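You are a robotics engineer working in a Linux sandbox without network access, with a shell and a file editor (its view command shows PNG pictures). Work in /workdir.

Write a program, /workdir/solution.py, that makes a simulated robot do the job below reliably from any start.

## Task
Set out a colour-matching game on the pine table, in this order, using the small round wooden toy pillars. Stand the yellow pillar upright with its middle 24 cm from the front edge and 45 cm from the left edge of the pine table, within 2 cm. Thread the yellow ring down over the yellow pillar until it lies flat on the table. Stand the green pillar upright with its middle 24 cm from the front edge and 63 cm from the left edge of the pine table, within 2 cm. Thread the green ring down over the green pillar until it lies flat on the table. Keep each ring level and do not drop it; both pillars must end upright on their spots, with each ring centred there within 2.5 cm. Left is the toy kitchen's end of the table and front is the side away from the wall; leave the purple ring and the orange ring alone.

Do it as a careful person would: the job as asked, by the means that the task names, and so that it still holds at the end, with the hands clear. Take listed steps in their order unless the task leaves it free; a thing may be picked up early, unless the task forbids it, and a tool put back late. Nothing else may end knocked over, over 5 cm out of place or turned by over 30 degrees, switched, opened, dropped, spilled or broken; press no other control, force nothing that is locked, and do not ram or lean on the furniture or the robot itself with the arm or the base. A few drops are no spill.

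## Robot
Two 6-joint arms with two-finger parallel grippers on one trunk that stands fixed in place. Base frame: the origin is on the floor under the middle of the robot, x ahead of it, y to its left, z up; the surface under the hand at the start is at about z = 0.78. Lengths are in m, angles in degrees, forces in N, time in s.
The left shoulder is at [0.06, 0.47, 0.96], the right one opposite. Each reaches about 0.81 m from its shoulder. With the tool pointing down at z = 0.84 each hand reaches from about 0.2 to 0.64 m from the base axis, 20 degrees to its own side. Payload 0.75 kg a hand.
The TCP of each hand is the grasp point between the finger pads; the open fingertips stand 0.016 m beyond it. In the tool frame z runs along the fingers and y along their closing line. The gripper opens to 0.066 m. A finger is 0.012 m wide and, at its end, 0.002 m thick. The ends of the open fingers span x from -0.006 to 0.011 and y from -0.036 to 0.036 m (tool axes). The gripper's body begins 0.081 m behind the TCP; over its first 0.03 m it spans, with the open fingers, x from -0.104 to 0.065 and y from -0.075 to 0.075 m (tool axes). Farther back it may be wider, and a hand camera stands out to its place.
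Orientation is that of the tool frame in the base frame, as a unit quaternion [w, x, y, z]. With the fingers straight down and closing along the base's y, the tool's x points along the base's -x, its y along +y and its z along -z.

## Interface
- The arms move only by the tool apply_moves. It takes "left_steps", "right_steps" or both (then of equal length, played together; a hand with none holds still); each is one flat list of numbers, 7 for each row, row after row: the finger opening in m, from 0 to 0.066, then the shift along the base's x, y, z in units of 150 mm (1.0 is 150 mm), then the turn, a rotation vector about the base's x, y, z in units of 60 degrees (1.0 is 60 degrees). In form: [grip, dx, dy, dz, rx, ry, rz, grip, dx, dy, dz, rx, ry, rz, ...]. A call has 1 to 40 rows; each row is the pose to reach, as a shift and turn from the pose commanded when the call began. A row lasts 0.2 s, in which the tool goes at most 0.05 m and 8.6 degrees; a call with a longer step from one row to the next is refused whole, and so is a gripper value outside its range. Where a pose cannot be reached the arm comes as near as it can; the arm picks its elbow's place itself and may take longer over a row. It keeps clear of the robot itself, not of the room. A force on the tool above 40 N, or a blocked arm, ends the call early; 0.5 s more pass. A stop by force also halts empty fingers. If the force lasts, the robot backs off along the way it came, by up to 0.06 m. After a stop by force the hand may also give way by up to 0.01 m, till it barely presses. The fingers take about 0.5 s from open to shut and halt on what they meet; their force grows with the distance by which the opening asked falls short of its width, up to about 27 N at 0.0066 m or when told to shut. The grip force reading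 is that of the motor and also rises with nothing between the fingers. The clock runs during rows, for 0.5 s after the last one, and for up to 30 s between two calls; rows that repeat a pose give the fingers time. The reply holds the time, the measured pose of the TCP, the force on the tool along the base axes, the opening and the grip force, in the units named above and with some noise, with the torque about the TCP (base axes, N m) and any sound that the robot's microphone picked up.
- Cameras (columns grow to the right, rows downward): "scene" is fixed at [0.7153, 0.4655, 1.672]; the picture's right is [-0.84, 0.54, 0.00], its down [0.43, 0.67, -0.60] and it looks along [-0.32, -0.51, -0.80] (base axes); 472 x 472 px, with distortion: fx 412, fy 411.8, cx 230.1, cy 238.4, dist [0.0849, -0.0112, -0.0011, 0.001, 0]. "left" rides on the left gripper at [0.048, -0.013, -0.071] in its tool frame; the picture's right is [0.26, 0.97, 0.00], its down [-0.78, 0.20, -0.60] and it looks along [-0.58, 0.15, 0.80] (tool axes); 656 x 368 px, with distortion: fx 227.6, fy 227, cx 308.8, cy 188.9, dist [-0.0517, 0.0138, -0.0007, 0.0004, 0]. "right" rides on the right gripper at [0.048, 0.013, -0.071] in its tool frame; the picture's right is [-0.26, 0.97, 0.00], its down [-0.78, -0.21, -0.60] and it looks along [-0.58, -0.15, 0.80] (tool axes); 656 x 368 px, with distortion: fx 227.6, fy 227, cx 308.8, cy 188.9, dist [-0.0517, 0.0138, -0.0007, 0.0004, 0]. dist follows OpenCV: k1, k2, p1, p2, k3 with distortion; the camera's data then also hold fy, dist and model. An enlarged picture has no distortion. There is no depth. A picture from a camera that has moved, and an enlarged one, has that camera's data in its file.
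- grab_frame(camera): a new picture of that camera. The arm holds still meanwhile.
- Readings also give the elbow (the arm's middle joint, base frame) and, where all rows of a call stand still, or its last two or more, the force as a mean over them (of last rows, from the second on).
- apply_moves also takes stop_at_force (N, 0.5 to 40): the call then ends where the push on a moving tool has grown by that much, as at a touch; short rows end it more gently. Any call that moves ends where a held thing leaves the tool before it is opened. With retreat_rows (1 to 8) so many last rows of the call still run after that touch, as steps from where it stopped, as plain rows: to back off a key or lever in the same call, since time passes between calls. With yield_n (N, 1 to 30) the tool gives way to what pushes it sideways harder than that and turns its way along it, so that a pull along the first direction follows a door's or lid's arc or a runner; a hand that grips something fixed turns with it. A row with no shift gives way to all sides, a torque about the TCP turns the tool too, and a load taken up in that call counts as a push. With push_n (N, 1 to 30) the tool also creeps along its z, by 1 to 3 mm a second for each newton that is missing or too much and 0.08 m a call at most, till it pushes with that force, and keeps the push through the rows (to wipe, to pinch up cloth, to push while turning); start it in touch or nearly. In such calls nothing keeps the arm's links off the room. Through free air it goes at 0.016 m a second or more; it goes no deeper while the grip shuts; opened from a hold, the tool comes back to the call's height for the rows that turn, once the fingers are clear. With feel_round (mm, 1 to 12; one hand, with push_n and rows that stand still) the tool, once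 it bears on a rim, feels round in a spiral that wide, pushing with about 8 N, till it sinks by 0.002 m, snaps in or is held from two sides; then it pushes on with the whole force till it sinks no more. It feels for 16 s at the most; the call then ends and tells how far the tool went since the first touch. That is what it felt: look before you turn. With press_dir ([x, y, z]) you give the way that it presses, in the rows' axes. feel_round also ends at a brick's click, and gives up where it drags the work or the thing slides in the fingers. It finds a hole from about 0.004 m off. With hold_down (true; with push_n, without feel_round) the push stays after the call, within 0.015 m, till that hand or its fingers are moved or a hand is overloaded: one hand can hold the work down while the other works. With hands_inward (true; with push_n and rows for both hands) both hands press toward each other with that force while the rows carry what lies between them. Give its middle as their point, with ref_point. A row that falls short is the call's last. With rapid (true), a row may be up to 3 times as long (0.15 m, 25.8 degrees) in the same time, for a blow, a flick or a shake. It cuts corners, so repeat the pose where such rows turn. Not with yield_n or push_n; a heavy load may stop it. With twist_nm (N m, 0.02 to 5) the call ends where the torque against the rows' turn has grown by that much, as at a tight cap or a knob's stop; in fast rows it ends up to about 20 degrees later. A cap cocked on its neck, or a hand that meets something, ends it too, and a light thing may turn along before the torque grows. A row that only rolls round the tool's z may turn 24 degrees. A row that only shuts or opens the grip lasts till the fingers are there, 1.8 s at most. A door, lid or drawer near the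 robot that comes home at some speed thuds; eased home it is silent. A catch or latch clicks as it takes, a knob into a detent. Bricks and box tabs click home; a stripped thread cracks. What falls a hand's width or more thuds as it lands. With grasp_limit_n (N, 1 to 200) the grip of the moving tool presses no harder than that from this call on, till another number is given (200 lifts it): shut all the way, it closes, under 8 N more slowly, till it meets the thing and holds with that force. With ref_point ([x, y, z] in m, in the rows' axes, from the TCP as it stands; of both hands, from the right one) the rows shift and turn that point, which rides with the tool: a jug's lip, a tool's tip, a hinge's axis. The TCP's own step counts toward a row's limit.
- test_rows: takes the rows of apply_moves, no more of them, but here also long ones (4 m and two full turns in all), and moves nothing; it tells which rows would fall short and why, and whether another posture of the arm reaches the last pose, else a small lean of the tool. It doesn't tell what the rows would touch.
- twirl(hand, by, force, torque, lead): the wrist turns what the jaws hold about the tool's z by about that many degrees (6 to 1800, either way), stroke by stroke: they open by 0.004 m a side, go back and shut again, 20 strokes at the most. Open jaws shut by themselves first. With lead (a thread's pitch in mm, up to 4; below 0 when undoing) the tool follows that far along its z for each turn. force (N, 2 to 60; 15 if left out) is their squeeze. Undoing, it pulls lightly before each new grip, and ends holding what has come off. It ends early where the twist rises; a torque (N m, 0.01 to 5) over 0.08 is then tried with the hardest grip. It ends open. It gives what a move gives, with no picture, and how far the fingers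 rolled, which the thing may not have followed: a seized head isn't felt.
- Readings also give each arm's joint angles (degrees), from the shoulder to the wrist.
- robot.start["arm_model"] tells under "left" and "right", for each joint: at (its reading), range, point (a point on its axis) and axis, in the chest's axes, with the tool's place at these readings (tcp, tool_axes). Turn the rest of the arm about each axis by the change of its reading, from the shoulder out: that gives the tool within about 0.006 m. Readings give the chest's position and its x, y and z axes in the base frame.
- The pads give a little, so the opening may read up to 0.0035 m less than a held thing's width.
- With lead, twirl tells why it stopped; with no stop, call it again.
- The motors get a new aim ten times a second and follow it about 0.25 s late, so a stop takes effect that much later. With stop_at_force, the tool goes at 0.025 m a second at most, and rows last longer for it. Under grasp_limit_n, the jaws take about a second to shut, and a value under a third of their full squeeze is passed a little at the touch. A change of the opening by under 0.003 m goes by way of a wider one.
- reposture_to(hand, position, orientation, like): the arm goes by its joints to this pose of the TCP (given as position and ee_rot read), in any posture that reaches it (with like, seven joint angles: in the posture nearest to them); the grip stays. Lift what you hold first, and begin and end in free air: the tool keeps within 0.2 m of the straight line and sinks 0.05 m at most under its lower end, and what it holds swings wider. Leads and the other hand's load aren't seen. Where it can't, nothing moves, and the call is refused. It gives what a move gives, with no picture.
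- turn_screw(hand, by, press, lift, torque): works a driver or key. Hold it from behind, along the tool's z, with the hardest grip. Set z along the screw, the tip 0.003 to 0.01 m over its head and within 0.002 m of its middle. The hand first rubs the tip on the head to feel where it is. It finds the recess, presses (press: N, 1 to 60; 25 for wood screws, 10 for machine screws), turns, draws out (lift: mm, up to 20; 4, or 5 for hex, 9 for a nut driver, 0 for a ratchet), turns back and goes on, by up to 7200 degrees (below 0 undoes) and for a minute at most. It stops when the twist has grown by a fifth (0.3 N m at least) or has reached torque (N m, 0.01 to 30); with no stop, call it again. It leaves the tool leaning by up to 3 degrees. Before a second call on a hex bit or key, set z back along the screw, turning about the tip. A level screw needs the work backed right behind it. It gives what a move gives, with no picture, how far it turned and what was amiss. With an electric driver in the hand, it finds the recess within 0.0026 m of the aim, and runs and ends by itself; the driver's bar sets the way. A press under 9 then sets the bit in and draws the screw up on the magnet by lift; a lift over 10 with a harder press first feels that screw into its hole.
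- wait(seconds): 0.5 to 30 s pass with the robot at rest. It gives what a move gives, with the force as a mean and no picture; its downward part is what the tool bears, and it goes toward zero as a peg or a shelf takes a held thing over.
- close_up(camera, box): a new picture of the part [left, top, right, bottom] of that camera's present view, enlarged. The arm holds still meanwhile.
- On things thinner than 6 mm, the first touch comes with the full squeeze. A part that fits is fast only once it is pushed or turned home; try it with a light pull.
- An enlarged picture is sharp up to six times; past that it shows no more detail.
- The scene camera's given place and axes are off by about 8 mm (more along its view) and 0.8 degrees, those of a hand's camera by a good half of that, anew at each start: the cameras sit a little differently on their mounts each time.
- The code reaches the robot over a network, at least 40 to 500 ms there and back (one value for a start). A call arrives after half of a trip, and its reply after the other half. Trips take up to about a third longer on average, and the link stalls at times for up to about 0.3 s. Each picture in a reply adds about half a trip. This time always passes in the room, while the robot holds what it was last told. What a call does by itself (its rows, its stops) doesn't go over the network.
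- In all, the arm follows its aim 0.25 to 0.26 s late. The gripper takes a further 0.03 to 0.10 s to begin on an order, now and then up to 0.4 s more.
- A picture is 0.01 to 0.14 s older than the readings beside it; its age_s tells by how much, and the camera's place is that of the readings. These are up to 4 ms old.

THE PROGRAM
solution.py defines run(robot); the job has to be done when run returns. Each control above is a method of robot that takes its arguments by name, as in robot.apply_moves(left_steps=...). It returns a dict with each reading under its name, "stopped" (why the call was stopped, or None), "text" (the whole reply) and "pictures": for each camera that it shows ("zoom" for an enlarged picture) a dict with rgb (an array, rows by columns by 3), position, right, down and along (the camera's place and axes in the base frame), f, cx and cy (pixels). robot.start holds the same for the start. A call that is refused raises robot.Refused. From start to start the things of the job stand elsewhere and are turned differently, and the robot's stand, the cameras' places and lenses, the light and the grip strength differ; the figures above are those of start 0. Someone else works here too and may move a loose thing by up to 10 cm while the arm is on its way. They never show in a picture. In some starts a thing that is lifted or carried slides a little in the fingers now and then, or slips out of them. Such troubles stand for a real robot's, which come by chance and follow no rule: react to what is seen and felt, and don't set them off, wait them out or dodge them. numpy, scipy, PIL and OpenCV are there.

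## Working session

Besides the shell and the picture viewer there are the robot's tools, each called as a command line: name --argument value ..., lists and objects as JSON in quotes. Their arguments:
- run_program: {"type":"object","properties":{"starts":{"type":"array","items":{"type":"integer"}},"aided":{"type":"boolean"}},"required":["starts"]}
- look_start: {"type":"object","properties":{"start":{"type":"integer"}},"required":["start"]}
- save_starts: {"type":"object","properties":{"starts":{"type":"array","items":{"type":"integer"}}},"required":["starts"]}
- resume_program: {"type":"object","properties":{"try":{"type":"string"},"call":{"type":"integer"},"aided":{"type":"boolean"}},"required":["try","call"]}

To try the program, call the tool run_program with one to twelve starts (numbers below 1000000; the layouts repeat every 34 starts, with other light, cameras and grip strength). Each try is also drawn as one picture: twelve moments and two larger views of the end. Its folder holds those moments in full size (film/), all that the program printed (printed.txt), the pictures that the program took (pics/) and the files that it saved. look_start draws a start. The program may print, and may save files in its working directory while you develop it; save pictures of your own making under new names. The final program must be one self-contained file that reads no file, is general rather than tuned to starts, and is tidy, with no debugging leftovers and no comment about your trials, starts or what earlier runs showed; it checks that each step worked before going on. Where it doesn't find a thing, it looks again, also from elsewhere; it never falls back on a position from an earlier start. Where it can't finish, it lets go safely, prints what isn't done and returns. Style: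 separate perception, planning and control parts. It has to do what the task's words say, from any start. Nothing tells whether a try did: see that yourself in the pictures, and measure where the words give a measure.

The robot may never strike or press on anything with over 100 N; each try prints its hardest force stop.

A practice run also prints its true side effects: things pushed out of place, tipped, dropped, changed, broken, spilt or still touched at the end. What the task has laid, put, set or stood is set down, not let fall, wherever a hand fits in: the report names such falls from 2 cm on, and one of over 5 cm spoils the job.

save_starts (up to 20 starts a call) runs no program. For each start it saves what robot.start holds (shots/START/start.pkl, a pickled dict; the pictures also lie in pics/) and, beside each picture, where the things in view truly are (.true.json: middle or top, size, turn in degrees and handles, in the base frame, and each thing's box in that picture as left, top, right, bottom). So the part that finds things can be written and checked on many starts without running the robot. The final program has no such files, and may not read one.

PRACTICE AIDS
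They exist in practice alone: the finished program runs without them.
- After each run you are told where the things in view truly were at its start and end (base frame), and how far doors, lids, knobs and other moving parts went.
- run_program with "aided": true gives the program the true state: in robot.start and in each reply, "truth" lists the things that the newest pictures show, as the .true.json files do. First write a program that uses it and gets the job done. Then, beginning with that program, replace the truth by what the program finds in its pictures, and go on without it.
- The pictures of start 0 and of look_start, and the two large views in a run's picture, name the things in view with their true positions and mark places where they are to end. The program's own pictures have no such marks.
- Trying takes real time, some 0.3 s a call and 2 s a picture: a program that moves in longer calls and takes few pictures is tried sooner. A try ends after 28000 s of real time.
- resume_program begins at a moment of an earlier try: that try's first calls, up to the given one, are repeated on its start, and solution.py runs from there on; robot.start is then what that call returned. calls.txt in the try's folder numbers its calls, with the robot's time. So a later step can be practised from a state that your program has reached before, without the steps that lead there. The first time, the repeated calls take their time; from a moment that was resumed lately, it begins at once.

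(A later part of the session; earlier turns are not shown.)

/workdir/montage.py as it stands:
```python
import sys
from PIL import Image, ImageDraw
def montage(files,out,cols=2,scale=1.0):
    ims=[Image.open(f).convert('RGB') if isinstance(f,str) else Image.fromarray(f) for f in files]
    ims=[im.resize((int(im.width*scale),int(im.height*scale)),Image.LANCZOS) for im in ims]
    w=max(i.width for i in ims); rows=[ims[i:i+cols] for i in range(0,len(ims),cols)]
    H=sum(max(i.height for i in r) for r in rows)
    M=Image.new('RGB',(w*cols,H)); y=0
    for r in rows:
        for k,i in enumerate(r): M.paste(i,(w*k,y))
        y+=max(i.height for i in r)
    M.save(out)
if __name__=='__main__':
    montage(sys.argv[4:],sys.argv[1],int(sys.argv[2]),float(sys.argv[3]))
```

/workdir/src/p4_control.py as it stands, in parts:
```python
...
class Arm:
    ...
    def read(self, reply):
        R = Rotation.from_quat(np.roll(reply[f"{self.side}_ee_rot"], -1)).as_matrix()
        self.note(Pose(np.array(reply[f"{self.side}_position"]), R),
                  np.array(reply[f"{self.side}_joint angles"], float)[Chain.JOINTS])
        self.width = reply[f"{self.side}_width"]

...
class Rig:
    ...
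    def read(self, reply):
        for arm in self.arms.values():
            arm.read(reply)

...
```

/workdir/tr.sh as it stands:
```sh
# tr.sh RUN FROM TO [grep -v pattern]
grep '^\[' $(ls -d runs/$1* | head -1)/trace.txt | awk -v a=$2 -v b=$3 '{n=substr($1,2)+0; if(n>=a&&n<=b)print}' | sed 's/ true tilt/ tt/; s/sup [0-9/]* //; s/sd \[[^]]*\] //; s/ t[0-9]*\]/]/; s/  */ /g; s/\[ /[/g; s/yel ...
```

```bash
cd /workdir && cat > q11.py <<'EOF'
"""start_onto steps, compact"""
import sys,glob,re,numpy as np
np.set_printoptions(precision=1,suppress=True,linewidth=200,sign=' ')
col=sys.argv[1]
for f in sorted(sum([glob.glob(f'runs/{a}/trace.txt') or glob.glob(f'runs/{a}*/trace.txt') for a in sys.argv[2:]],[])):
    T=open(f).read()
    for part in T.split(f'== start_onto {col}')[1:]:
        part=part.split('==')[0]; print(f.split('/')[1]); sees=[]; pil=[]
        for l in part.splitlines():
            V=lambda s:[np.array(x.split(),float) for x in re.findall(r'\[([^\]t]*)\]',s)]
            if ' move ' in l: v=V(l); tz=v[0][2]; e=' '.join(str(x) for x in v[1::3]); sees=[]; pil=[]
            if f'see {col} ring' in l: v=V(l); sees.append(v[0])
            if f'see {col} pillar' in l: v=V(l); pil.append(v[0])
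            if 'LOAD' in l:
                v=V(l); print(l.split()[0][1:],'H' if 'miss' in l else 'D',f'{tz:.0f}',e,'ring',v[0]-[0,0,853],'ax',v[1],('miss '+str(v[2][:2])) if len(v)>2 else '','dLR',sees[0]-sees[-1] if len(sees)>1 else '',pil[0]-pil[-1] if len(pil)>1 else '')
EOF
python3 q11.py green 035_start12 035_start27 | sed 's/  */ /g; s/\[ /[/g'
```

```text
035_start12
145 D 865 [2. -1.6 2.3] [2.5 -0.8 -0.9] ring [405.4 -77.4 14.2] ax [0.8 -3. ] dLR [0.3 -1.1 -0.6] 
148 H 864 [0.2 -1.1 2.7] [-0.5 -0.3 -0.9] ring [486.4 -68.6 12.9] ax [0.5 -3.3] miss [-0.6 -0.1] dLR [1. 0.8 0.2] [0.9 -0.3 2.7]
151 H 856 [1.6 -2.3 2.9] [1.5 -0.7 0.1] ring [488.2 -69.9 5.5] ax [0.7 -2.5] miss [1.1 -1.4] dLR [0.1 0.5 0. ] [-0.1 0.1 2.3]
154 H 856 [-0.6 0.7 -4. ] [0.3 2. 3.2] ring [486.5 -67. 3.7] ax [-0.6 5.6] miss [-0.4 -0.2] dLR [-0.5 -0.2 -0.2] [-1. -0.3 2. ]
157 H 856 [4.6 -4.2 9.7] [2.6 -2.3 0.4] ring [489.8 -71.4 8.5] ax [1.6 -9.4] miss [2.6 -0.9] dLR [0.3 0.5 0.3] [-0.3 -0.5 2.8]
160 H 855 [-0.9 -0.7 -2.9] [0. 0.9 3. ] ring [486.4 -69.2 4.3] ax [0.7 4.9] miss [-0.7 -1.9] dLR [-0.4 0. 0. ] [-0.6 -0.3 2. ]
163 H 855 [0.5 0.5 -3.3] [-0.1 1.3 6.3] ring [486.9 -67.6 5.4] ax [-1.6 6.6] miss [0.2 -0.5] dLR [0.3 0.3 -0.2] [-0.3 -0.4 2. ]
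166 H 855 [0.3 0. -0.9] [0.5 1.2 -0.7] ring [487. -68. 2.8] ax [-0.3 -1. ] miss [0.1 1.1] dLR [-0.1 0.2 -0.2] [-0.5 -0.3 2.3]
169 D 847 [2.4 -1.6 4.1] [2. -0.2 3.8] ring [488.7 -70.1 0. ] ax [-0.2 -0.6] dLR [0.1 0.2 0.5] 
172 H 855 [1.2 -0.9 1.5] [1. 0.6 -0. ] ring [487.2 -69.6 5. ] ax [0.7 -2.4] miss [0.1 0. ] dLR [0. 0.1 -0.7] [0.1 -0.5 2.3]
175 D 848 [2. -1.4 3.5] [1.5 -0. 2. ] ring [488.2 -70.4 -0.5] ax [0.2 -1.4] dLR [-0.1 0.1 0.4] 
178 H 855 [-0.5 -0.2 1.8] [-0.1 1. 0.8] ring [486. -69.1 5.4] ax [0.3 -1.6] miss [-1.2 0.6] dLR [0.2 -0.3 -0.1] [-0.1 -0.6 2.7]
181 H 855 [-0. -0.5 -2.2] [-0.4 0.4 -0.1] ring [486.8 -70. 3. ] ax [0. 1.2] miss [-0.5 -0.8] dLR [-0.2 0.2 -0.1] [-0.3 -0.4 1.7]
184 D 847 [1.4 -2.7 2.9] [1.1 -1.1 2.3] ring [487.8 -71.5 -0.6] ax [-0. -2.4] dLR [-0.1 0.3 0. ] 
187 H 853 [0.4 -1.1 3. ] [0.2 0.4 -1.1] ring [487.2 -70.5 4.6] ax [0.9 -4.1] miss [-0.6 0.3] dLR [0.5 -0.1 -0.1] [0.3 -0.6 2.9]
190 H 853 [0.3 -0.2 -0.6] [1. 1. 0.6] ring [488.3 -70.2 4. ] ax [-0.5 1.3] miss [0.7 -0.3] dLR [-0.1 -0.1 0.2] [-0.5 -0.3 2.5]
193 D 846 [1.6 -1.7 3.8] [1.1 -0.5 -0.9] ring [488.5 -71.6 -2.2] ax [1. -6.4] dLR [0.3 0. 0.4] 
196 D 841 [2. -1.6 8.5] [1.8 -0. 0.9] ring [489.2 -72.1 -2.4] ax [1.5 -7.6] dLR [0.4 0. -0.2] 
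199 H 850 [-1.1 -1. -0.2] [-0.3 0.3 1.4] ring [487.2 -70.8 3.3] ax [0.4 2.3] miss [-1.1 -0.6] dLR [-0.2 -0.2 -0.6] [-0.5 0. 2.7]
202 H 850 [-2.2 -1.4 -2.2] [-2.3 -0.4 -2.3] ring [486.7 -71.5 0.5] ax [0.4 -0.4] miss [-1.7 -0.5] dLR [0.1 0.1 0.5] [-0.3 -0.9 2.6]
205 H 850 [0.5 -0.2 0.8] [0.3 1.1 0.2] ring [489.6 -70.4 2.8] ax [0.7 -1.4] miss [1.1 1.1] dLR [-0.1 0. -0.2] [-0.5 -0.2 2.7]
208 D 843 [1.4 -1.3 5.9] [1.5 -0.1 3.9] ring [490.6 -72. 0.1] ax [0.5 -2. ] dLR [0.2 0.2 0. ] 
211 H 851 [-0.3 -0.5 -0.4] [0.3 0.9 -1.6] ring [487.8 -71.4 2.9] ax [1. -1.9] miss [-1.2 0.1] dLR [0.1 -0.1 -0.4] [0.2 -1.7 0.7]
214 H 851 [0.2 -0.6 0.4] [0.7 0.4 0.3] ring [489. -71.8 4. ] ax [0. -0.1] miss [0.1 -0.5] dLR [-0.3 0.1 0.1] [-0.3 -0.6 2.8]
217 D 844 [0.6 -0.4 2.9] [0.4 1.1 3.8] ring [488.9 -71.3 -0.1] ax [-0.2 -0.2] dLR [0.1 0. 0.1] 
220 H 851 [0.3 1.7 -3.1] [0.7 3.4 8.5] ring [488.7 -68.3 6.5] ax [-2.6 9.6] miss [0.4 0.3] dLR [0.4 -0.2 0.5] [-0.8 0.2 1. ]
223 H 852 [-0.4 -0.5 -1.2] [-1.4 0.5 0.3] ring [487. -70.9 4.4] ax [0.6 -1. ] miss [-1.9 0.2] dLR [-0.4 0. -0.1] [-0.2 -2.1 1.2]
226 H 850 [-0.2 -1.5 0.6] [0.1 -0.2 -0.8] ring [488.3 -72.3 3.8] ax [0.3 -1.1] miss [-0.7 -1.2] dLR [0. -0.1 0. ] [0.1 -1.6 1.8]
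229 D 844 [1.3 -2. 4. ] [1.2 -0.4 0.8] ring [489.8 -72.6 -0.8] ax [0.6 -3.4] dLR [0.1 0.1 0. ] 
232 D 840 [2.3 -1.7 7.1] [2.4 -0.7 2.9] ring [490.6 -73. -1. ] ax [0.4 -4.2] dLR [0.4 0.2 0. ] 
235 H 850 [1.2 -0.6 3.1] [1.4 0.5 0.6] ring [489.5 -71.7 5.7] ax [0.6 -2.9] miss [0.2 0.2] dLR [-0.1 0. -0.3] [0.3 -0.4 3.4]
238 D 842 [0.7 -1. 4.4] [0.7 0.1 1.9] ring [489.9 -72.5 -0.7] ax [0.5 -2.3] dLR [0.2 -0.2 0.4] 
241 H 850 [2.4 -3.5 4.8] [2. -1.6 -3. ] ring [491.2 -74.7 4.4] ax [1.4 -7.4] miss [1.6 -1.5] dLR [0.4 0.2 -0.5] [-0.2 -0.4 2.2]
244 H 849 [0.2 -0.7 -1.2] [0.7 0.6 2. ] ring [490. -72.1 4.5] ax [0. 3.2] miss [0.5 -1.2] dLR [-0.1 -0.4 0.1] [-0.6 -0.7 2.6]
247 H 849 [0.8 -0.2 -1.6] [1.1 0.6 2.1] ring [490.3 -71.4 4.1] ax [-0.5 2.3] miss [0.9 -0.2] dLR [-0.2 0.2 0.1] [-0.7 -0.5 2. ]
250 D 842 [1.4 -1.9 2.1] [1.5 -0.4 1.9] ring [490.4 -73. -1. ] ax [-0.7 -3.2] dLR [0.3 0.5 0.3] 
253 H 847 [-1.8 -0.6 -2.4] [-1.4 1.2 1.2] ring [487.8 -71.7 3. ] ax [-1.5 2.4] miss [-1.6 0.1] dLR [-0.2 -0.4 -0.2] [-0.3 -0.8 3.6]
256 H 847 [-0.3 0.3 -1.7] [-1. 1.5 -1.2] ring [489.2 -71.5 1.9] ax [0.1 -0.2] miss [-0.6 1.1] dLR [0.1 -0.2 0. ] [-0.6 -0.7 3.2]
259 H 847 [-0.5 -0.6 -0.6] [-0.4 1. 2.4] ring [489.4 -72.6 4.4] ax [-0.5 2.2] miss [-0.4 -0.4] dLR [-0.1 0. -0.6] [-0.7 -0.2 2.4]
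262 D 840 [0.6 -2.3 4.5] [-0.5 -1.2 2. ] ring [489.7 -74.7 -0.2] ax [0.3 -3.1] dLR [0.6 0.4 0.3] 
265 H 847 [0.5 0.1 -0.9] [1.1 1.4 1. ] ring [490.1 -72.6 4.3] ax [-0.7 1.1] miss [0.3 -0.1] dLR [-0.2 -0.2 -0.3] [-0.6 -0.5 3.3]
268 D 839 [1.9 -0.6 3.3] [1.8 0.5 2.6] ring [491.2 -72.9 -0.4] ax [-0.2 -1. ] dLR [0.1 0. 0.5] 
271 H 846 [-0.3 -0.7 -1.1] [0.2 0.6 0.1] ring [489.3 -73.3 3.5] ax [0.2 0.2] miss [-1. -0.4] dLR [0.3 0.2 -0.2] [-0.1 -0.2 3.4]
274 H 846 [0.5 0.3 1.2] [0.6 1.6 1.4] ring [490.6 -72.6 5.4] ax [0.1 -0.2] miss [0.3 0.6] dLR [-0.6 -0.4 -0.6] [-1.1 -0.5 3. ]
277 D 839 [0.6 -0.7 0.6] [0. 0.2 -1.2] ring [489.9 -73.8 -4.1] ax [0.6 -1.8] dLR [0.3 0.1 0.7] 
280 D 833 [0.1 -0.9 0.3] [-0.3 0.1 -3. ] ring [489.8 -74.3 -10.9] ax [1.1 -3.6] dLR [0.1 0.1 0. ] 
035_start27
142 D 864 [0.7 -1.6 2.1] [0.5 -1.1 -0.3] ring [400.1 -63.6 14.9] ax [0.5 -2. ] dLR [-0.2 -0.7 0. ] 
145 H 862 [1.2 -0.7 -1.3] [1.7 -0.3 1.1] ring [483.8 -59.7 12.2] ax [-0.5 2.7] miss [2.6 -0.9] dLR [0.7 -0.4 0.4] [-0.5 -1.1 5.3]
148 H 854 [2.5 -0.4 -0.6] [2.7 -0.7 1.5] ring [484.1 -60.2 4.8] ax [-0.6 1. ] miss [2.9 -0.9] dLR [0.3 -0.1 -0.1] [1.4 -4.2 -0.7]
151 H 854 [-0.9 0.7 1.2] [-0.3 -0.6 -0.1] ring [481.3 -59.6 4.5] ax [0.7 -1.5] miss [-0.2 0.6] dLR [0.3 0.2 0.2] [-0.7 -0.6 5. ]
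154 D 846 [-0. -0.7 4.4] [1. -0.7 1.1] ring [482.4 -61. -0.6] ax [1. -3.3] dLR [-0.1 -0.1 -0.2] 
157 H 854 [0.5 -1.5 3. ] [1.1 -2.1 -0.5] ring [482.8 -62.3 5.4] ax [0.8 -2.5] miss [1.1 -1.5] dLR [0.2 0.4 0.1] [-0.4 -0.9 5.1]
160 H 854 [-1.7 0.5 0.9] [-0.7 0.3 0.3] ring [481.2 -60.4 4.5] ax [0.3 0. ] miss [-0.5 0.1] dLR [0.4 0.1 0.1] [-1. -0.5 4.4]
163 D 847 [1.2 -1. 1.4] [1.8 -1.4 2.6] ring [483.8 -61.9 -1.4] ax [-0.4 0.3] dLR [-0.4 0.1 -0.1] 
166 H 854 [1.9 -0.4 0.9] [2.2 -0.9 1.8] ring [484.1 -61.7 5.3] ax [0.1 0.7] miss [2.4 -1. ] dLR [0.3 0.2 0.2] [-0.3 -0.3 5.5]
169 H 854 [1.1 -0.7 1.7] [1.7 -1. 1.3] ring [483.6 -62.2 5.7] ax [0.3 -0.3] miss [1.8 -0.9] dLR [-0.1 0.1 -0.1] [-0.9 -1.2 5.5]
172 H 854 [-0.6 0.6 0.5] [-0.2 0.2 0.9] ring [481.9 -61.4 4.8] ax [0.1 0.5] miss [0. -0.1] dLR [0.4 -0.1 0.2] [-0.7 -0.8 5. ]
175 D 847 [1. -2.1 4.2] [1.4 -1.9 1.2] ring [483.4 -63.5 -0.6] ax [0.9 -3.2] dLR [0.4 -0.3 -0.3] 
178 H 854 [0.2 -0.3 1.5] [1.1 -1.4 -1.4] ring [483. -62.7 4.1] ax [0.7 -2.1] miss [0.9 -0.4] dLR [-0.2 0.4 0. ] [-0.8 -0.2 4.4]
181 H 854 [0.9 -1.1 2.8] [0.8 -1.3 -0.9] ring [483.3 -63.6 5. ] ax [0.8 -2.9] miss [1. -0.7] dLR [0. 0.3 0.4] [-0.9 -0.5 6.1]
184 D 846 [0.5 -2.1 4.4] [1. -1.8 1.6] ring [483.4 -64.8 -0.6] ax [0.6 -2.8] dLR [0.1 -0.2 -0.4] 
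187 H 853 [0. -0.1 0.7] [1.2 -0.8 2. ] ring [483.4 -63.6 5.3] ax [-0.4 1.3] miss [1. -1.3] dLR [0.6 0.2 0.1] [-0.2 -0.4 4.8]
190 H 854 [-0.4 0.1 1.4] [0.1 0.2 1.6] ring [482.9 -62.6 5.4] ax [0.1 -0.3] miss [0.3 0.1] dLR [0. -0.6 0. ] [-0.9 -1.1 4.7]
193 D 846 [0.9 -1.1 3.8] [1.3 -1.6 1.6] ring [484.1 -64.4 -0.8] ax [0.6 -2.3] dLR [0.4 0.1 0.1] 
196 H 853 [-0.5 -0.2 1. ] [0.9 -0.9 -2. ] ring [483.2 -63.8 3.3] ax [0.9 -2.4] miss [0.2 -0.3] dLR [0. 0.1 -0.1] [-0.6 -0.7 4.4]
199 D 846 [1.4 -1.5 4.6] [1.5 -1.9 0.3] ring [485. -65.2 -1.2] ax [0.6 -4.1] dLR [0. 0. -0.2] 
202 H 853 [-0.7 -1.1 1. ] [0.5 -1.5 -1.2] ring [483.3 -64.3 4.1] ax [0.6 -1.1] miss [0.1 -0.5] dLR [0.2 0.3 0.5] [-0.2 -0.7 4. ]
205 D 845 [0.5 -2.4 4.2] [0.9 -2.2 2.5] ring [484.4 -66.2 -0.8] ax [0.3 -1.9] dLR [0. -0.1 -0.3] 
208 H 853 [-1.1 -0.7 -0.3] [0. -1.3 -0.6] ring [483.3 -64.9 3.4] ax [0.4 0.1] miss [-0.2 -0.9] dLR [0.3 -0.3 -0.1] [0.6 -2.4 1.8]
211 H 853 [0.1 -0.3 0.1] [0.4 -1.2 0.8] ring [484.4 -64.9 4.2] ax [-0.2 0.4] miss [0.9 -0.7] dLR [0.4 0.1 0.2] [-0.5 -1.3 3.7]
214 D 846 [1.5 -1.2 3.6] [1.4 -1.2 3.4] ring [485.9 -66.1 -0.3] ax [-0.1 -0.9] dLR [0.1 -0.1 -0.3] 
217 H 853 [0.1 1.6 0.1] [0.9 0.9 1.8] ring [484.5 -63.5 4.9] ax [-0.3 1.5] miss [0.3 1. ] dLR [-0.2 -0.1 0. ] [-0.7 -0.7 5.9]
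220 H 853 [0.5 0.4 -0.4] [0.8 -0.2 1.7] ring [485.6 -65.2 4.9] ax [-0.7 1.7] miss [1. -0.7] dLR [0.2 -0.4 0.1] [1.4 -4.5 0.3]
223 H 854 [-1.5 0.7 -2.8] [-0.7 -0. -0.7] ring [484.4 -64.9 2.5] ax [-0.2 1.3] miss [-0.6 -0.1] dLR [0. 0.1 -0.1] [1.1 -4.3 -0.5]
226 D 846 [0.1 -0.6 3.7] [0.1 -0.8 1.6] ring [485.5 -66. -0.6] ax [0.6 -2.5] dLR [0.2 0. 0.1] 
229 H 853 [-1.2 0.5 1.2] [-0.3 -0.1 2.7] ring [484.9 -65.2 5.9] ax [-0.6 1.2] miss [-0.2 0.2] dLR [0.3 0. -0.2] [-0.7 -0.4 4.9]
232 D 846 [-0.5 0.5 -1.5] [-0.1 0.2 -0. ] ring [485.3 -65.6 -4.3] ax [-0.3 1.4] dLR [-0.1 0.4 0.1] 
235 D 840 [-1.7 0.3 -1.7] [-1.4 -0.4 -2.3] ring [484.2 -65.9 -11.3] ax [0.6 -1.1] dLR [0.1 0. 0.2] 
```

```bash
cd /workdir && cat bias.py; python3 bias.py 035; sh tr.sh 035_start27 187 199 | grep -v LOAD | cut -c1-150
```

```text
import sys,re,glob,pickle,numpy as np
np.set_printoptions(precision=1,suppress=True,floatmode='fixed')
for run in sys.argv[1:]:
    d=glob.glob(f'/workdir/runs/{run}')[0]; log,fits=pickle.load(open(d+'/log.pkl','rb'))
    for part in open(d+'/trace.txt').read().split('== start_onto ')[1:]:
        col=part.split()[0]; E=[]; per={}
        for l in part.split('== lower')[0].split('== let_go')[0].split('\n'):
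            if ' miss ' not in l or 'False' in l: continue
            n=int(l[1:].split()[0]); V=[np.array(x.split(),float) for x in re.findall(r'\[([-\d. e]+)\]',l[l.index(']')+1:])]
            if not 3<V[2][2]<12: continue
            T=log[n][2].get('truth') or []
            g=lambda name:[np.array(t['centre'])*1000 for t in T if t['name']==name and np.linalg.norm(np.array(t['centre'][:2])*1000-V[0][:2])<25]
            r,p=g('stacking ring'),g('toy pillar')
            if not r: continue
            if not p:
                p=[np.array(t['centre'])*1000 for k in range(n,0,-1) for t in log[k][2].get('truth') or [] if t['name']=='toy pillar' and np.linalg.norm(np.array(t['centre'][:2])*1000-V[0][:2])<25][:1]
            t=(r[0]-p[0]); mid=V[2]+np.r_[13*np.radians(V[1]),0]
            E.append(mid-t+[0,0,43])
            for k,call in enumerate((n-1,n) if col=='green' else (n,)):
                F={f[2].split()[1]:f[7] for f in fits if f[0]==call}
                if F.get('ring') and F.get('pillar'): per.setdefault(k,[]).append((F['ring'][0]-F['pillar'][0])*1000-t)
        if E: print(run,col,len(E),'bias',np.mean(E,0),'sd',np.std(E,0),'cams',*[np.mean(v,0) for v in per.values()])
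[187] see gring [483.2 -63.5 858.3] ax [-0.4 1.3] hue 0.30 sh 0.81 d [-0.4 -0.1 0.1] err [0. 0. 0.] tt 1
[187] see gpillar [482.3 -60.4 807. ] ax [0.5 -3.5] hue 1.00 sh 0.86 d [0.1 1.9 -3. ] err [0. 3. -3.] tt 0
[188] move l [468.6 -29.5 853.8] e [-0.4 0.1 1.4] r 0.3 w 66.1 F [-14 20 -4] | r [486.8 -97.5 852.7] e [0.1 0.2 1.6] r 0.3 w 66.1 F [-3 -11 4]
[189] see gring [482.7 -62.7 858.5] ax [0.2 -0.3] hue 0.70 sh 0.81 d [-0. -0.1 -0.1] err [1. 1. 0.] tt 1
[189] see gpillar [481.4 -61.2 811.7] ax [-0.2 0. ] hue 1.00 sh 0.90 d [-1. 1.3 1.7] err [-1. 2. 2.] tt 0
[190] see gring [482.7 -62.1 858.5] ax [0.2 -0.4] hue 0.50 sh 0.84 d [-0.1 0.6 0.2] err [1. 2. 1.] tt 1
[190] see gpillar [482.3 -60.1 807. ] ax [0.5 -3.6] hue 1.00 sh 0.84 d [-0. 2.4 -3. ] err [0. 3. -3.] tt 0
[191] move l [468.9 -29.9 846.1] e [0.9 -1.1 3.8] r 0.6 w 66.1 F [1 4 10] | r [486.9 -97.7 845.3] e [1.3 -1.6 1.6] r 0.4 w 66.1 F [-2 -12 6]
[192] see gring [484.2 -64.3 852.3] ax [0.7 -2.3] hue 0.81 sh 0.84 d [0.1 0.1 0. ] err [1. 1. 0.] tt 3
[193] see gring [483.8 -64.4 852.2] ax [0.6 -2.2] hue 0.46 sh 0.87 d [-0.4 0. -0. ] err [1. 1. 0.] tt 3
[194] move l [469.3 -29.9 853.2] e [-0.5 -0.2 1. ] r 0.2 w 66.1 F [3 3 -7] | r [487. -97.9 852.8] e [0.9 -0.9 -2. ] r 0.4 w 66.1 F [1 -8 -10]
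[195] see gring [483.3 -63.7 856.3] ax [1. -2.5] hue 0.79 sh 0.81 d [-0.1 0. -0.1] err [0. 1. 0.] tt 3
[195] see gpillar [482.1 -61.6 811.6] ax [-0.2 -0. ] hue 1.00 sh 0.88 d [-0.5 1.1 1.6] err [0. 1. 2.] tt 0
[196] see gring [483.3 -63.8 856.4] ax [0.9 -2.4] hue 0.48 sh 0.86 d [0.2 -0. 0.2] err [0. 1. 0.] tt 3
[196] see gpillar [482.7 -60.9 807.2] ax [0.5 -2.9] hue 1.00 sh 0.86 d [0.1 1.9 -2.8] err [1. 2. -3.] tt 0
[197] move l [469.4 -30.2 845.7] e [1.4 -1.5 4.6] r 0.9 w 66.1 F [2 2 11] | r [487.3 -98.3 845.4] e [1.5 -1.9 0.3] r 0.4 w 66.1 F [9 -6 6]
[198] see gring [484.9 -65.2 851.7] ax [0.7 -4.2] hue 0.79 sh 0.85 d [0.1 0.1 -0.1] err [1. 1. -0.] tt 5
[199] see gring [484.9 -65.2 851.9] ax [0.6 -4.1] hue 0.54 sh 0.83 d [-0.2 -0.1 0.3] err [1. 1. -0.] tt 5Traceback (most recent call last):
  File "/workdir/bias.py", line 4, in <module>
    d=glob.glob(f'/workdir/runs/{run}')[0]; log,fits=pickle.load(open(d+'/log.pkl','rb'))
      ~~~~~~~~~~~~~~~~~~~~~~~~~~~~~~~~~^^^
IndexError: list index out of range
```

```bash
cd /workdir && python3 ov.py 035_start27 2 1 189 190 219 220
```

```text
(no output)
```

View /workdir/view/m.png

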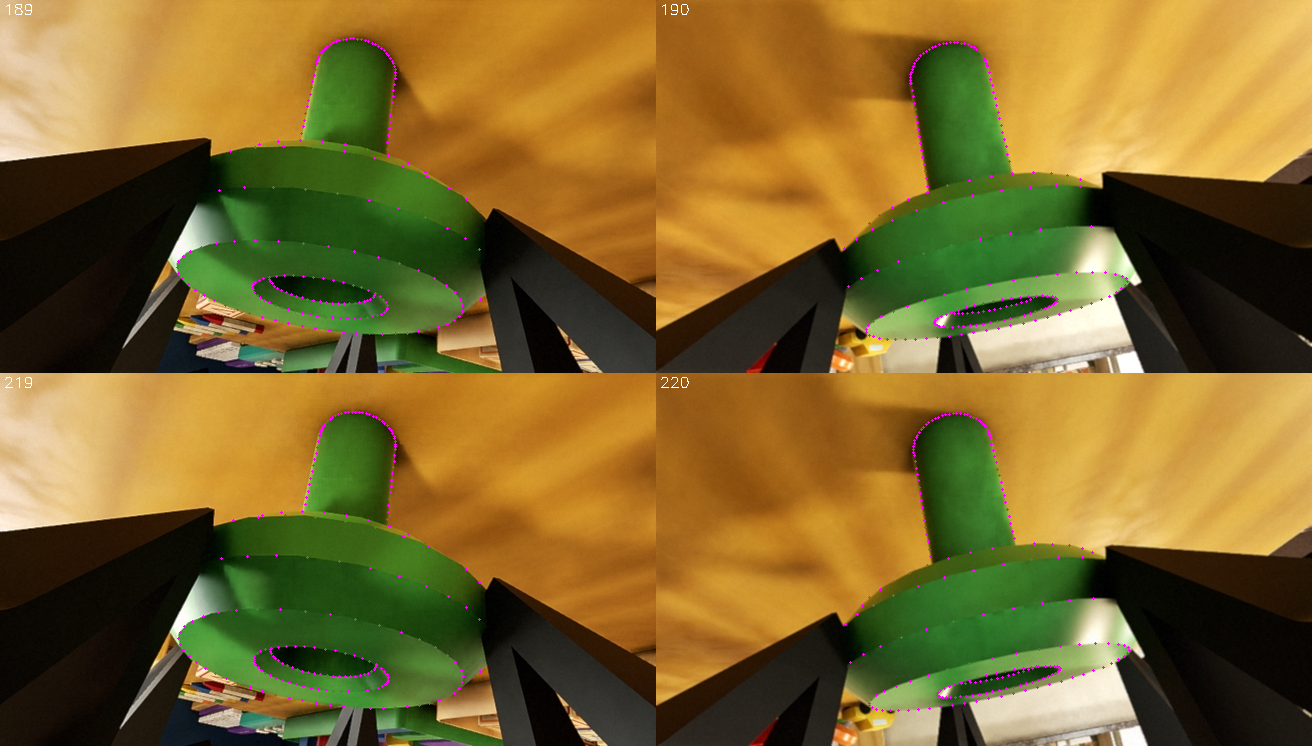

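```bash
cd /workdir && python3 bias.py $(cd runs; ls -d 035_* 034_*) | sed 's/start//'
```

```text
034_1 yellow 4 bias [ 1.2 -0.4 -1.5] sd [0.3 0.2 0.2] cams [ 1.1 -0.4 -1.5]
034_1 green 4 bias [-0.4  0.2  0.6] sd [0.3 0.3 0.2] cams [-0.9  1.5  1.9] [-0.5 -2.5  3.0]
034_11 yellow 2 bias [ 0.3  0.0 -0.6] sd [0.0 0.1 0.4] cams [ 0.6 -0.1 -1.2]
034_11 green 2 bias [-0.4 -0.8  0.6] sd [0.0 0.4 0.2] cams [-1.5  1.2  2.6] [-0.3 -1.8  0.9]
034_12 yellow 12 bias [-0.2  0.3 -0.6] sd [0.5 0.6 0.5] cams [ 0.1  0.2 -1.1]
034_15 yellow 2 bias [ 0.5 -0.1 -1.2] sd [0.5 0.4 0.4] cams [ 0.1  0.1 -0.8]
034_15 green 7 bias [-0.2  0.3  0.9] sd [0.3 0.2 0.4] cams [-1.3  2.5  2.6] [-0.2 -2.1  4.8]
034_17 yellow 3 bias [ 0.3  0.3 -0.7] sd [0.1 0.6 0.4] cams [ 0.8  0.0 -1.6]
034_17 green 4 bias [ 0.4  0.2 -0.1] sd [0.3 0.5 0.3] cams [ 2.1 -1.0 -1.7] [ 0.6 -0.4  0.7]
034_20 yellow 2 bias [ 0.2 -0.6 -1.0] sd [0.1 0.4 0.2] cams [ 0.3 -0.6 -1.2]
034_20 green 5 bias [-0.1 -0.7  1.4] sd [0.6 0.3 0.2] cams [-0.9  1.2  3.9] [-0.5 -2.3  2.3]
034_3 yellow 4 bias [ 0.5 -0.5 -1.1] sd [0.4 0.2 0.2] cams [ 0.2 -0.3 -0.7]
034_3 green 2 bias [0.5 0.4 0.0] sd [0.3 0.4 0.3] cams [ 0.8 -0.0 -0.6] [ 0.6  1.7 -1.8]
034_6 yellow 3 bias [-0.2 -0.3 -0.1] sd [0.2 0.2 0.3] cams [ 0.3 -0.5 -1.0]
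034_6 green 5 bias [0.4 0.0 0.2] sd [0.4 0.3 0.3] cams [ 1.0 -1.1 -0.3] [ 0.5 -1.3  1.8]
034_8 yellow 6 bias [ 0.1  0.0 -0.1] sd [0.3 0.4 0.3] cams [ 0.7 -0.3 -1.2]
034_8 green 5 bias [-0.2  0.2  0.8] sd [0.4 0.4 0.3] cams [-1.2  2.2  3.0] [-0.0 -1.1  1.9]
035_12 yellow 3 bias [-0.4  0.1  0.1] sd [0.2 0.7 0.3] cams [ 0.2 -0.2 -0.8]
035_12 green 22 bias [-0.2  0.4  0.2] sd [0.4 0.3 0.4] cams [ 0.3 -0.4 -0.8] [-0.0 -0.8  1.8]
035_17 yellow 2 bias [ 1.2  0.4 -0.7] sd [0.2 0.0 0.6] cams [ 2.1 -0.1 -2.2]
035_17 green 14 bias [-0.2  0.1  0.4] sd [0.6 0.4 0.3] cams [-1.4  2.1  2.8] [-0.3 -0.9  1.4]
035_22 yellow 2 bias [-0.7  0.1 -0.2] sd [0.0 0.3 0.1] cams [-0.7  0.1 -0.3]
035_22 green 2 bias [ 0.1 -0.6  0.7] sd [0.3 0.0 0.2] cams [-0.0  1.8  2.9] [0.4 0.2 0.2]
035_23 yellow 11 bias [ 0.1 -0.1 -0.3] sd [0.4 0.3 0.4] cams [ 0.9 -0.7 -2.0]
035_23 green 8 bias [ 0.0 -0.3  0.5] sd [0.4 0.3 0.3] cams [-1.4  2.2  3.6] [-0.0 -0.1  0.4]
035_26 yellow 4 bias [ 0.7  0.2 -0.5] sd [0.2 0.2 0.5] cams [ 2.4 -1.1 -3.4]
035_26 green 10 bias [0.0 0.1 0.4] sd [0.5 0.3 0.3] cams [-1.0  2.1  2.7] [ 0.2 -1.4  2.2]
035_27 yellow 1 bias [ 0.0 -0.9 -0.1] sd [0.0 0.0 0.0] cams [ 0.5 -1.2 -0.9]
035_27 green 18 bias [0.3 0.5 0.2] sd [0.4 0.5 0.3] cams [ 0.9 -0.3 -0.7] [ 0.3 -1.5  3.4]
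035_28 yellow 5 bias [ 0.3  0.0 -0.6] sd [0.5 0.6 0.7] cams [ 1.4 -0.6 -2.5]
035_28 green 11 bias [-0.1 -0.2  0.5] sd [0.4 0.5 0.2] cams [-0.8  1.0  1.9] [ 0.1 -1.8  2.2]
035_6 yellow 3 bias [ 0.4 -0.0 -0.7] sd [0.2 0.5 0.4] cams [ 1.0 -0.3 -1.7]
035_6 green 3 bias [ 0.3 -0.2 -0.2] sd [0.1 0.3 0.2] cams [ 0.8 -1.3 -0.6] [-0.1 -1.3  0.4]
```

```bash
cd /workdir && cat > q12.py <<'EOF'
"""blocked dips per insertion"""
import sys,glob,re,numpy as np
for col in ('yellow','green'):
  for run in sys.argv[1:]:
    out=[]
    for f in sorted(glob.glob(f'runs/{run}*/trace.txt')):
        for part in open(f).read().split(f'== start_onto {col}')[1:]:
            part=part.split('==')[0]; Z=[np.array(re.findall(r'\[([^\]t]*)\]',l)[0].split(),float)[2] for l in part.splitlines() if ' move ' in l][1:]
            d=np.diff(Z); out.append(f"{f.split('start')[1].split('/')[0]}:{(d>4).sum()}/{len(Z)}")
    print(col,run,*out)
EOF
python3 q12.py 032 033 034 035; python3 q11.py green 035_start17 035_start28 | sed 's/  */ /g; s/\[ /[/g; s/dLR.*//'
```

```text
yellow 032 12:5/26 14:6/22 16:1/5 2:0/3 24:0/3 5:0/3
yellow 033 12:0/5 14:1/7 16:0/3 19:2/10 2:1/7 7:2/11
yellow 034 1:0/6 11:0/5 12:6/25 15:0/4 17:1/6 20:0/5 3:1/8 6:1/8 8:1/10
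yellow 035 12:2/9 17:0/4 22:1/6 23:5/20 26:0/6 27:0/4 28:1/9 6:1/6
green 032 12:3/16 14:4/15 16:0/12 2:3/16 24:0/4 5:1/6
green 033 14:1/10 16:3/15 19:1/8 2:0/5 7:0/5
green 034 1:1/8 11:0/5 15:3/16 17:0/5 17:0/6 20:1/9 3:0/5 6:0/5 6:2/13 8:1/9
green 035 12:11/45 17:4/22 22:0/5 23:3/14 26:3/16 27:9/31 28:3/17 6:0/5
035_start17
138 D 862 [-0.1 -0.4 3.1] [0.8 0.5 2.2] ring [401. -71.1 16.6] ax [-0.7 -0.8] 
141 H 861 [2.9 0.8 2.8] [2.2 -1.3 0.2] ring [488. -68. 14.1] ax [-0.4 -0.8] miss [3. 0.7] 
144 H 853 [1.1 -0.1 -0.1] [0.8 -0.9 0.2] ring [486. -69.6 3.6] ax [-0.4 0.6] miss [0.8 -1.1] 
147 H 853 [-0.5 2.1 -0.7] [-0.1 1.2 1.2] ring [485.4 -67. 4.7] ax [-0.2 1. ] miss [0.1 1.4] 
150 D 846 [1.9 1. 1.4] [1.3 -0. 4.8] ring [486.8 -68.3 -0.4] ax [-1.2 3.6] 
153 H 853 [-0.8 2.1 -3.8] [-0.6 1.6 2.6] ring [484.2 -66.7 4. ] ax [-0.6 4.8] miss [-1.3 1.2] 
156 H 853 [2.2 -0.9 6.1] [0.7 -1.6 -0.9] ring [487.2 -70.7 8.1] ax [2.5 -4.7] miss [1.2 -0.6] 
159 H 852 [0.6 -1.7 4. ] [0.9 -2.3 -1.3] ring [486.3 -72.1 5.5] ax [0.6 -3.7] miss [0.6 -2. ] 
162 H 853 [0.4 -1. 2.8] [0.5 -1.5 -0.9] ring [486.4 -71.2 5.2] ax [-0.2 -2.4] miss [0.7 -1.3] 
165 D 845 [2.2 -0.6 4.1] [2.1 -0.9 3.6] ring [487.9 -70.4 0.5] ax [-0.6 0.1] 
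168 H 854 [0. 0.7 -4. ] [0.1 -0.2 1. ] ring [484.9 -69.6 3.2] ax [-1.4 3.7] miss [-0.9 -0.9] 
171 H 854 [1.1 -0.9 4.6] [0.5 -1.8 0.9] ring [486.2 -71.3 8.3] ax [1.2 -2.3] miss [-0.1 -1.1] 
174 H 853 [0.8 -0.2 1.1] [0.7 -0.6 -0.9] ring [485.9 -71. 5. ] ax [0.3 -1.2] miss [-0.4 -1. ] 
177 D 846 [1.4 0.5 2.1] [1.7 -0.2 2.2] ring [486.9 -69.9 -0.2] ax [-1.5 0.6] 
180 H 853 [2. -0.8 3.3] [1.4 -1.7 1.5] ring [487.7 -71.5 8. ] ax [0.4 -1.3] miss [1.3 -1.1] 
183 H 852 [0.6 -0.7 3.3] [0. -1.3 -1.9] ring [486.1 -72. 5.4] ax [0.6 -3.2] miss [-0.4 -1. ] 
186 D 845 [1.7 -0.6 3.3] [1.8 -0.9 1.8] ring [487.8 -71.7 -0.4] ax [-1.6 -2.2] 
189 H 852 [0.7 0.4 2.3] [0.7 -0.3 -0.9] ring [487.1 -71. 4.8] ax [-0.3 -2.6] miss [-0.7 1.8] 
192 H 852 [1.8 0.8 -2.5] [1. -0.1 0.3] ring [490. -72.4 3.4] ax [-2.2 2.5] miss [1.5 -1.9] 
195 H 852 [-1.6 1.3 -3.8] [-1.3 0.8 -1.3] ring [487.9 -69.8 2.4] ax [-0.2 2. ] miss [-1.8 0.4] 
198 H 852 [0. 1.2 -0.1] [-0.3 0.4 0.3] ring [490.3 -70.1 4.9] ax [0.1 0.6] miss [-0.1 0.4] 
201 D 844 [0.7 1.7 -2.5] [-0.1 0.8 2. ] ring [490.5 -69.6 -4. ] ax [-1.2 3.6] 
204 D 839 [0.2 0.4 1.9] [-0.5 -0.8 -0.5] ring [490.6 -71. -7.3] ax [1.4 -1.4] 
035_start28
144 D 862 [2.2 -0.4 1.4] [1.4 0.3 1.2] ring [403.2 -63. 15.3] ax [-0. -0.5] 
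147 H 860 [0.5 -1.6 2.7] [0.6 -1.9 0.2] ring [488.3 -64.2 13.2] ax [0.8 -2.9] miss [0.2 -2. ] 
150 H 852 [1.6 -1.8 1.3] [2.2 -2.7 -1. ] ring [490.4 -64.4 4.3] ax [0.2 -1.7] miss [2.3 -2.3] 
153 H 852 [0.5 0.4 2.2] [1.2 -0. 3. ] ring [489.4 -61.7 6.5] ax [-0.7 0.9] miss [1.4 -0. ] 
156 D 845 [1.3 -0.7 3.4] [2.2 -1.1 3.9] ring [490.5 -62.9 0.3] ax [-0.2 -0.1] 
159 H 853 [1.2 -0.2 1.1] [1.9 -0.5 1.8] ring [489.5 -62.7 6.1] ax [-0.3 0.8] miss [1.1 -0.7] 
162 H 853 [0.6 -0.3 1.5] [1.5 -0.7 1.9] ring [489.5 -63. 6.1] ax [-0.4 0.5] miss [1. -0.8] 
165 H 853 [-1.7 1.4 -0.5] [-0.4 1.3 -0.8] ring [487.6 -61.3 3.7] ax [0.1 0. ] miss [-0.9 1.3] 
168 H 853 [0.9 -0.5 1.1] [1.7 -0.6 -0.4] ring [489.8 -63.8 5.3] ax [0.2 -1.2] miss [1.1 -1. ] 
171 D 845 [1.4 -1.1 3.6] [2.1 -1.5 2.2] ring [490.5 -64.4 0.2] ax [0. -0.9] 
174 H 853 [1. -1.5 3.1] [1.7 -1.8 0.4] ring [489.8 -65.1 6.7] ax [0.8 -2.3] miss [0.7 -1.9] 
177 H 853 [0.6 -1. 1.6] [1.2 -1. 0.1] ring [489.7 -64.4 5.7] ax [0.1 -1. ] miss [0.8 -1.5] 
180 H 853 [-0.2 -1.1 0.4] [0.8 -1.7 -1.8] ring [489.3 -64.7 3.6] ax [0.5 -1.6] miss [0.2 -1.3] 
183 D 845 [1.2 -1.4 3.4] [1.7 -2. 1.6] ring [490.4 -65.5 -0.2] ax [0.4 -1.4] 
186 H 852 [-0.6 1.4 -2.5] [-0.1 1.3 3.4] ring [488.9 -62.5 4.6] ax [-1.9 4.6] miss [0. -0.2] 
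189 H 853 [-1.4 0.5 -0.9] [-0.7 -0.3 0.5] ring [488.4 -63.2 4.6] ax [0.2 0.9] miss [-1. -0.1] 
192 D 845 [-0.6 0.4 -0.5] [-0.1 0. 0.9] ring [489.2 -63.4 -3.1] ax [0.1 1.3] 
195 D 840 [0.3 0.6 1.8] [1.1 0.2 -0.4] ring [490.2 -63.3 -7.2] ax [0.8 -1.6] 
```

```bash
cd /workdir && ls && wc -l src/*.py && cat build.sh && cat main.py
```

```text
__pycache__
a1.pkl
a1.py
a2.py
a3.py
a4.py
a5.py
b1.py
b2.py
b3.py
bias.py
build.sh
c1.py
c2.py
c3.py
dbg.py
devlib.py
dips.py
e1.py
e2.py
e3.py
e4.py
ed.py
f1.py
final.py
fitstat.py
k1.py
k2.py
k3.pkl
k3.py
k4.py
k5.py
k6.py
k7.py
k8.py
kin.py
l1.py
l2.py
lab.py
main.py
montage.py
ov.py
pics
plot.py
q1.py
q10.py
q11.py
q12.py
q2.py
q3.py
q4.py
q5.py
q6.py
q7.py
q8.py
q9.py
rp.py
runs
shots
show.sh
solution.py
src
src_v1
src_v2
src_v3
src_v4
start0
t1.py
t2.py
t3.py
t4.py
t5.py
t6.py
t7.py
tr.sh
view
vis.py
x.py
   82 src/p0_head.py
  415 src/p1_perception.py
  194 src/p2_estimation.py
  245 src/p3_planning.py
  320 src/p4_control.py
  495 src/p5_job.py
 1751 total
# builds the final one-file program
python3 - <<'PY'
parts='p0_head p1_perception p2_estimation p3_planning p4_control p5_job'.split()
s='\n\n\n'.join(open(f'/workdir/src/{p}.py').read().strip('\n') for p in parts)+'\n'
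s=''.join(l for l in s.splitlines(True) if 'DBG' not in l)
open('/workdir/final.py','w').write(s)
compile(s,'final','exec'); print(len(s.splitlines()),'lines; longest',max(map(len,s.splitlines())))
PY
import sys; sys.path.insert(0,'/workdir')
import dbg
def run(robot): dbg.main(robot)
```

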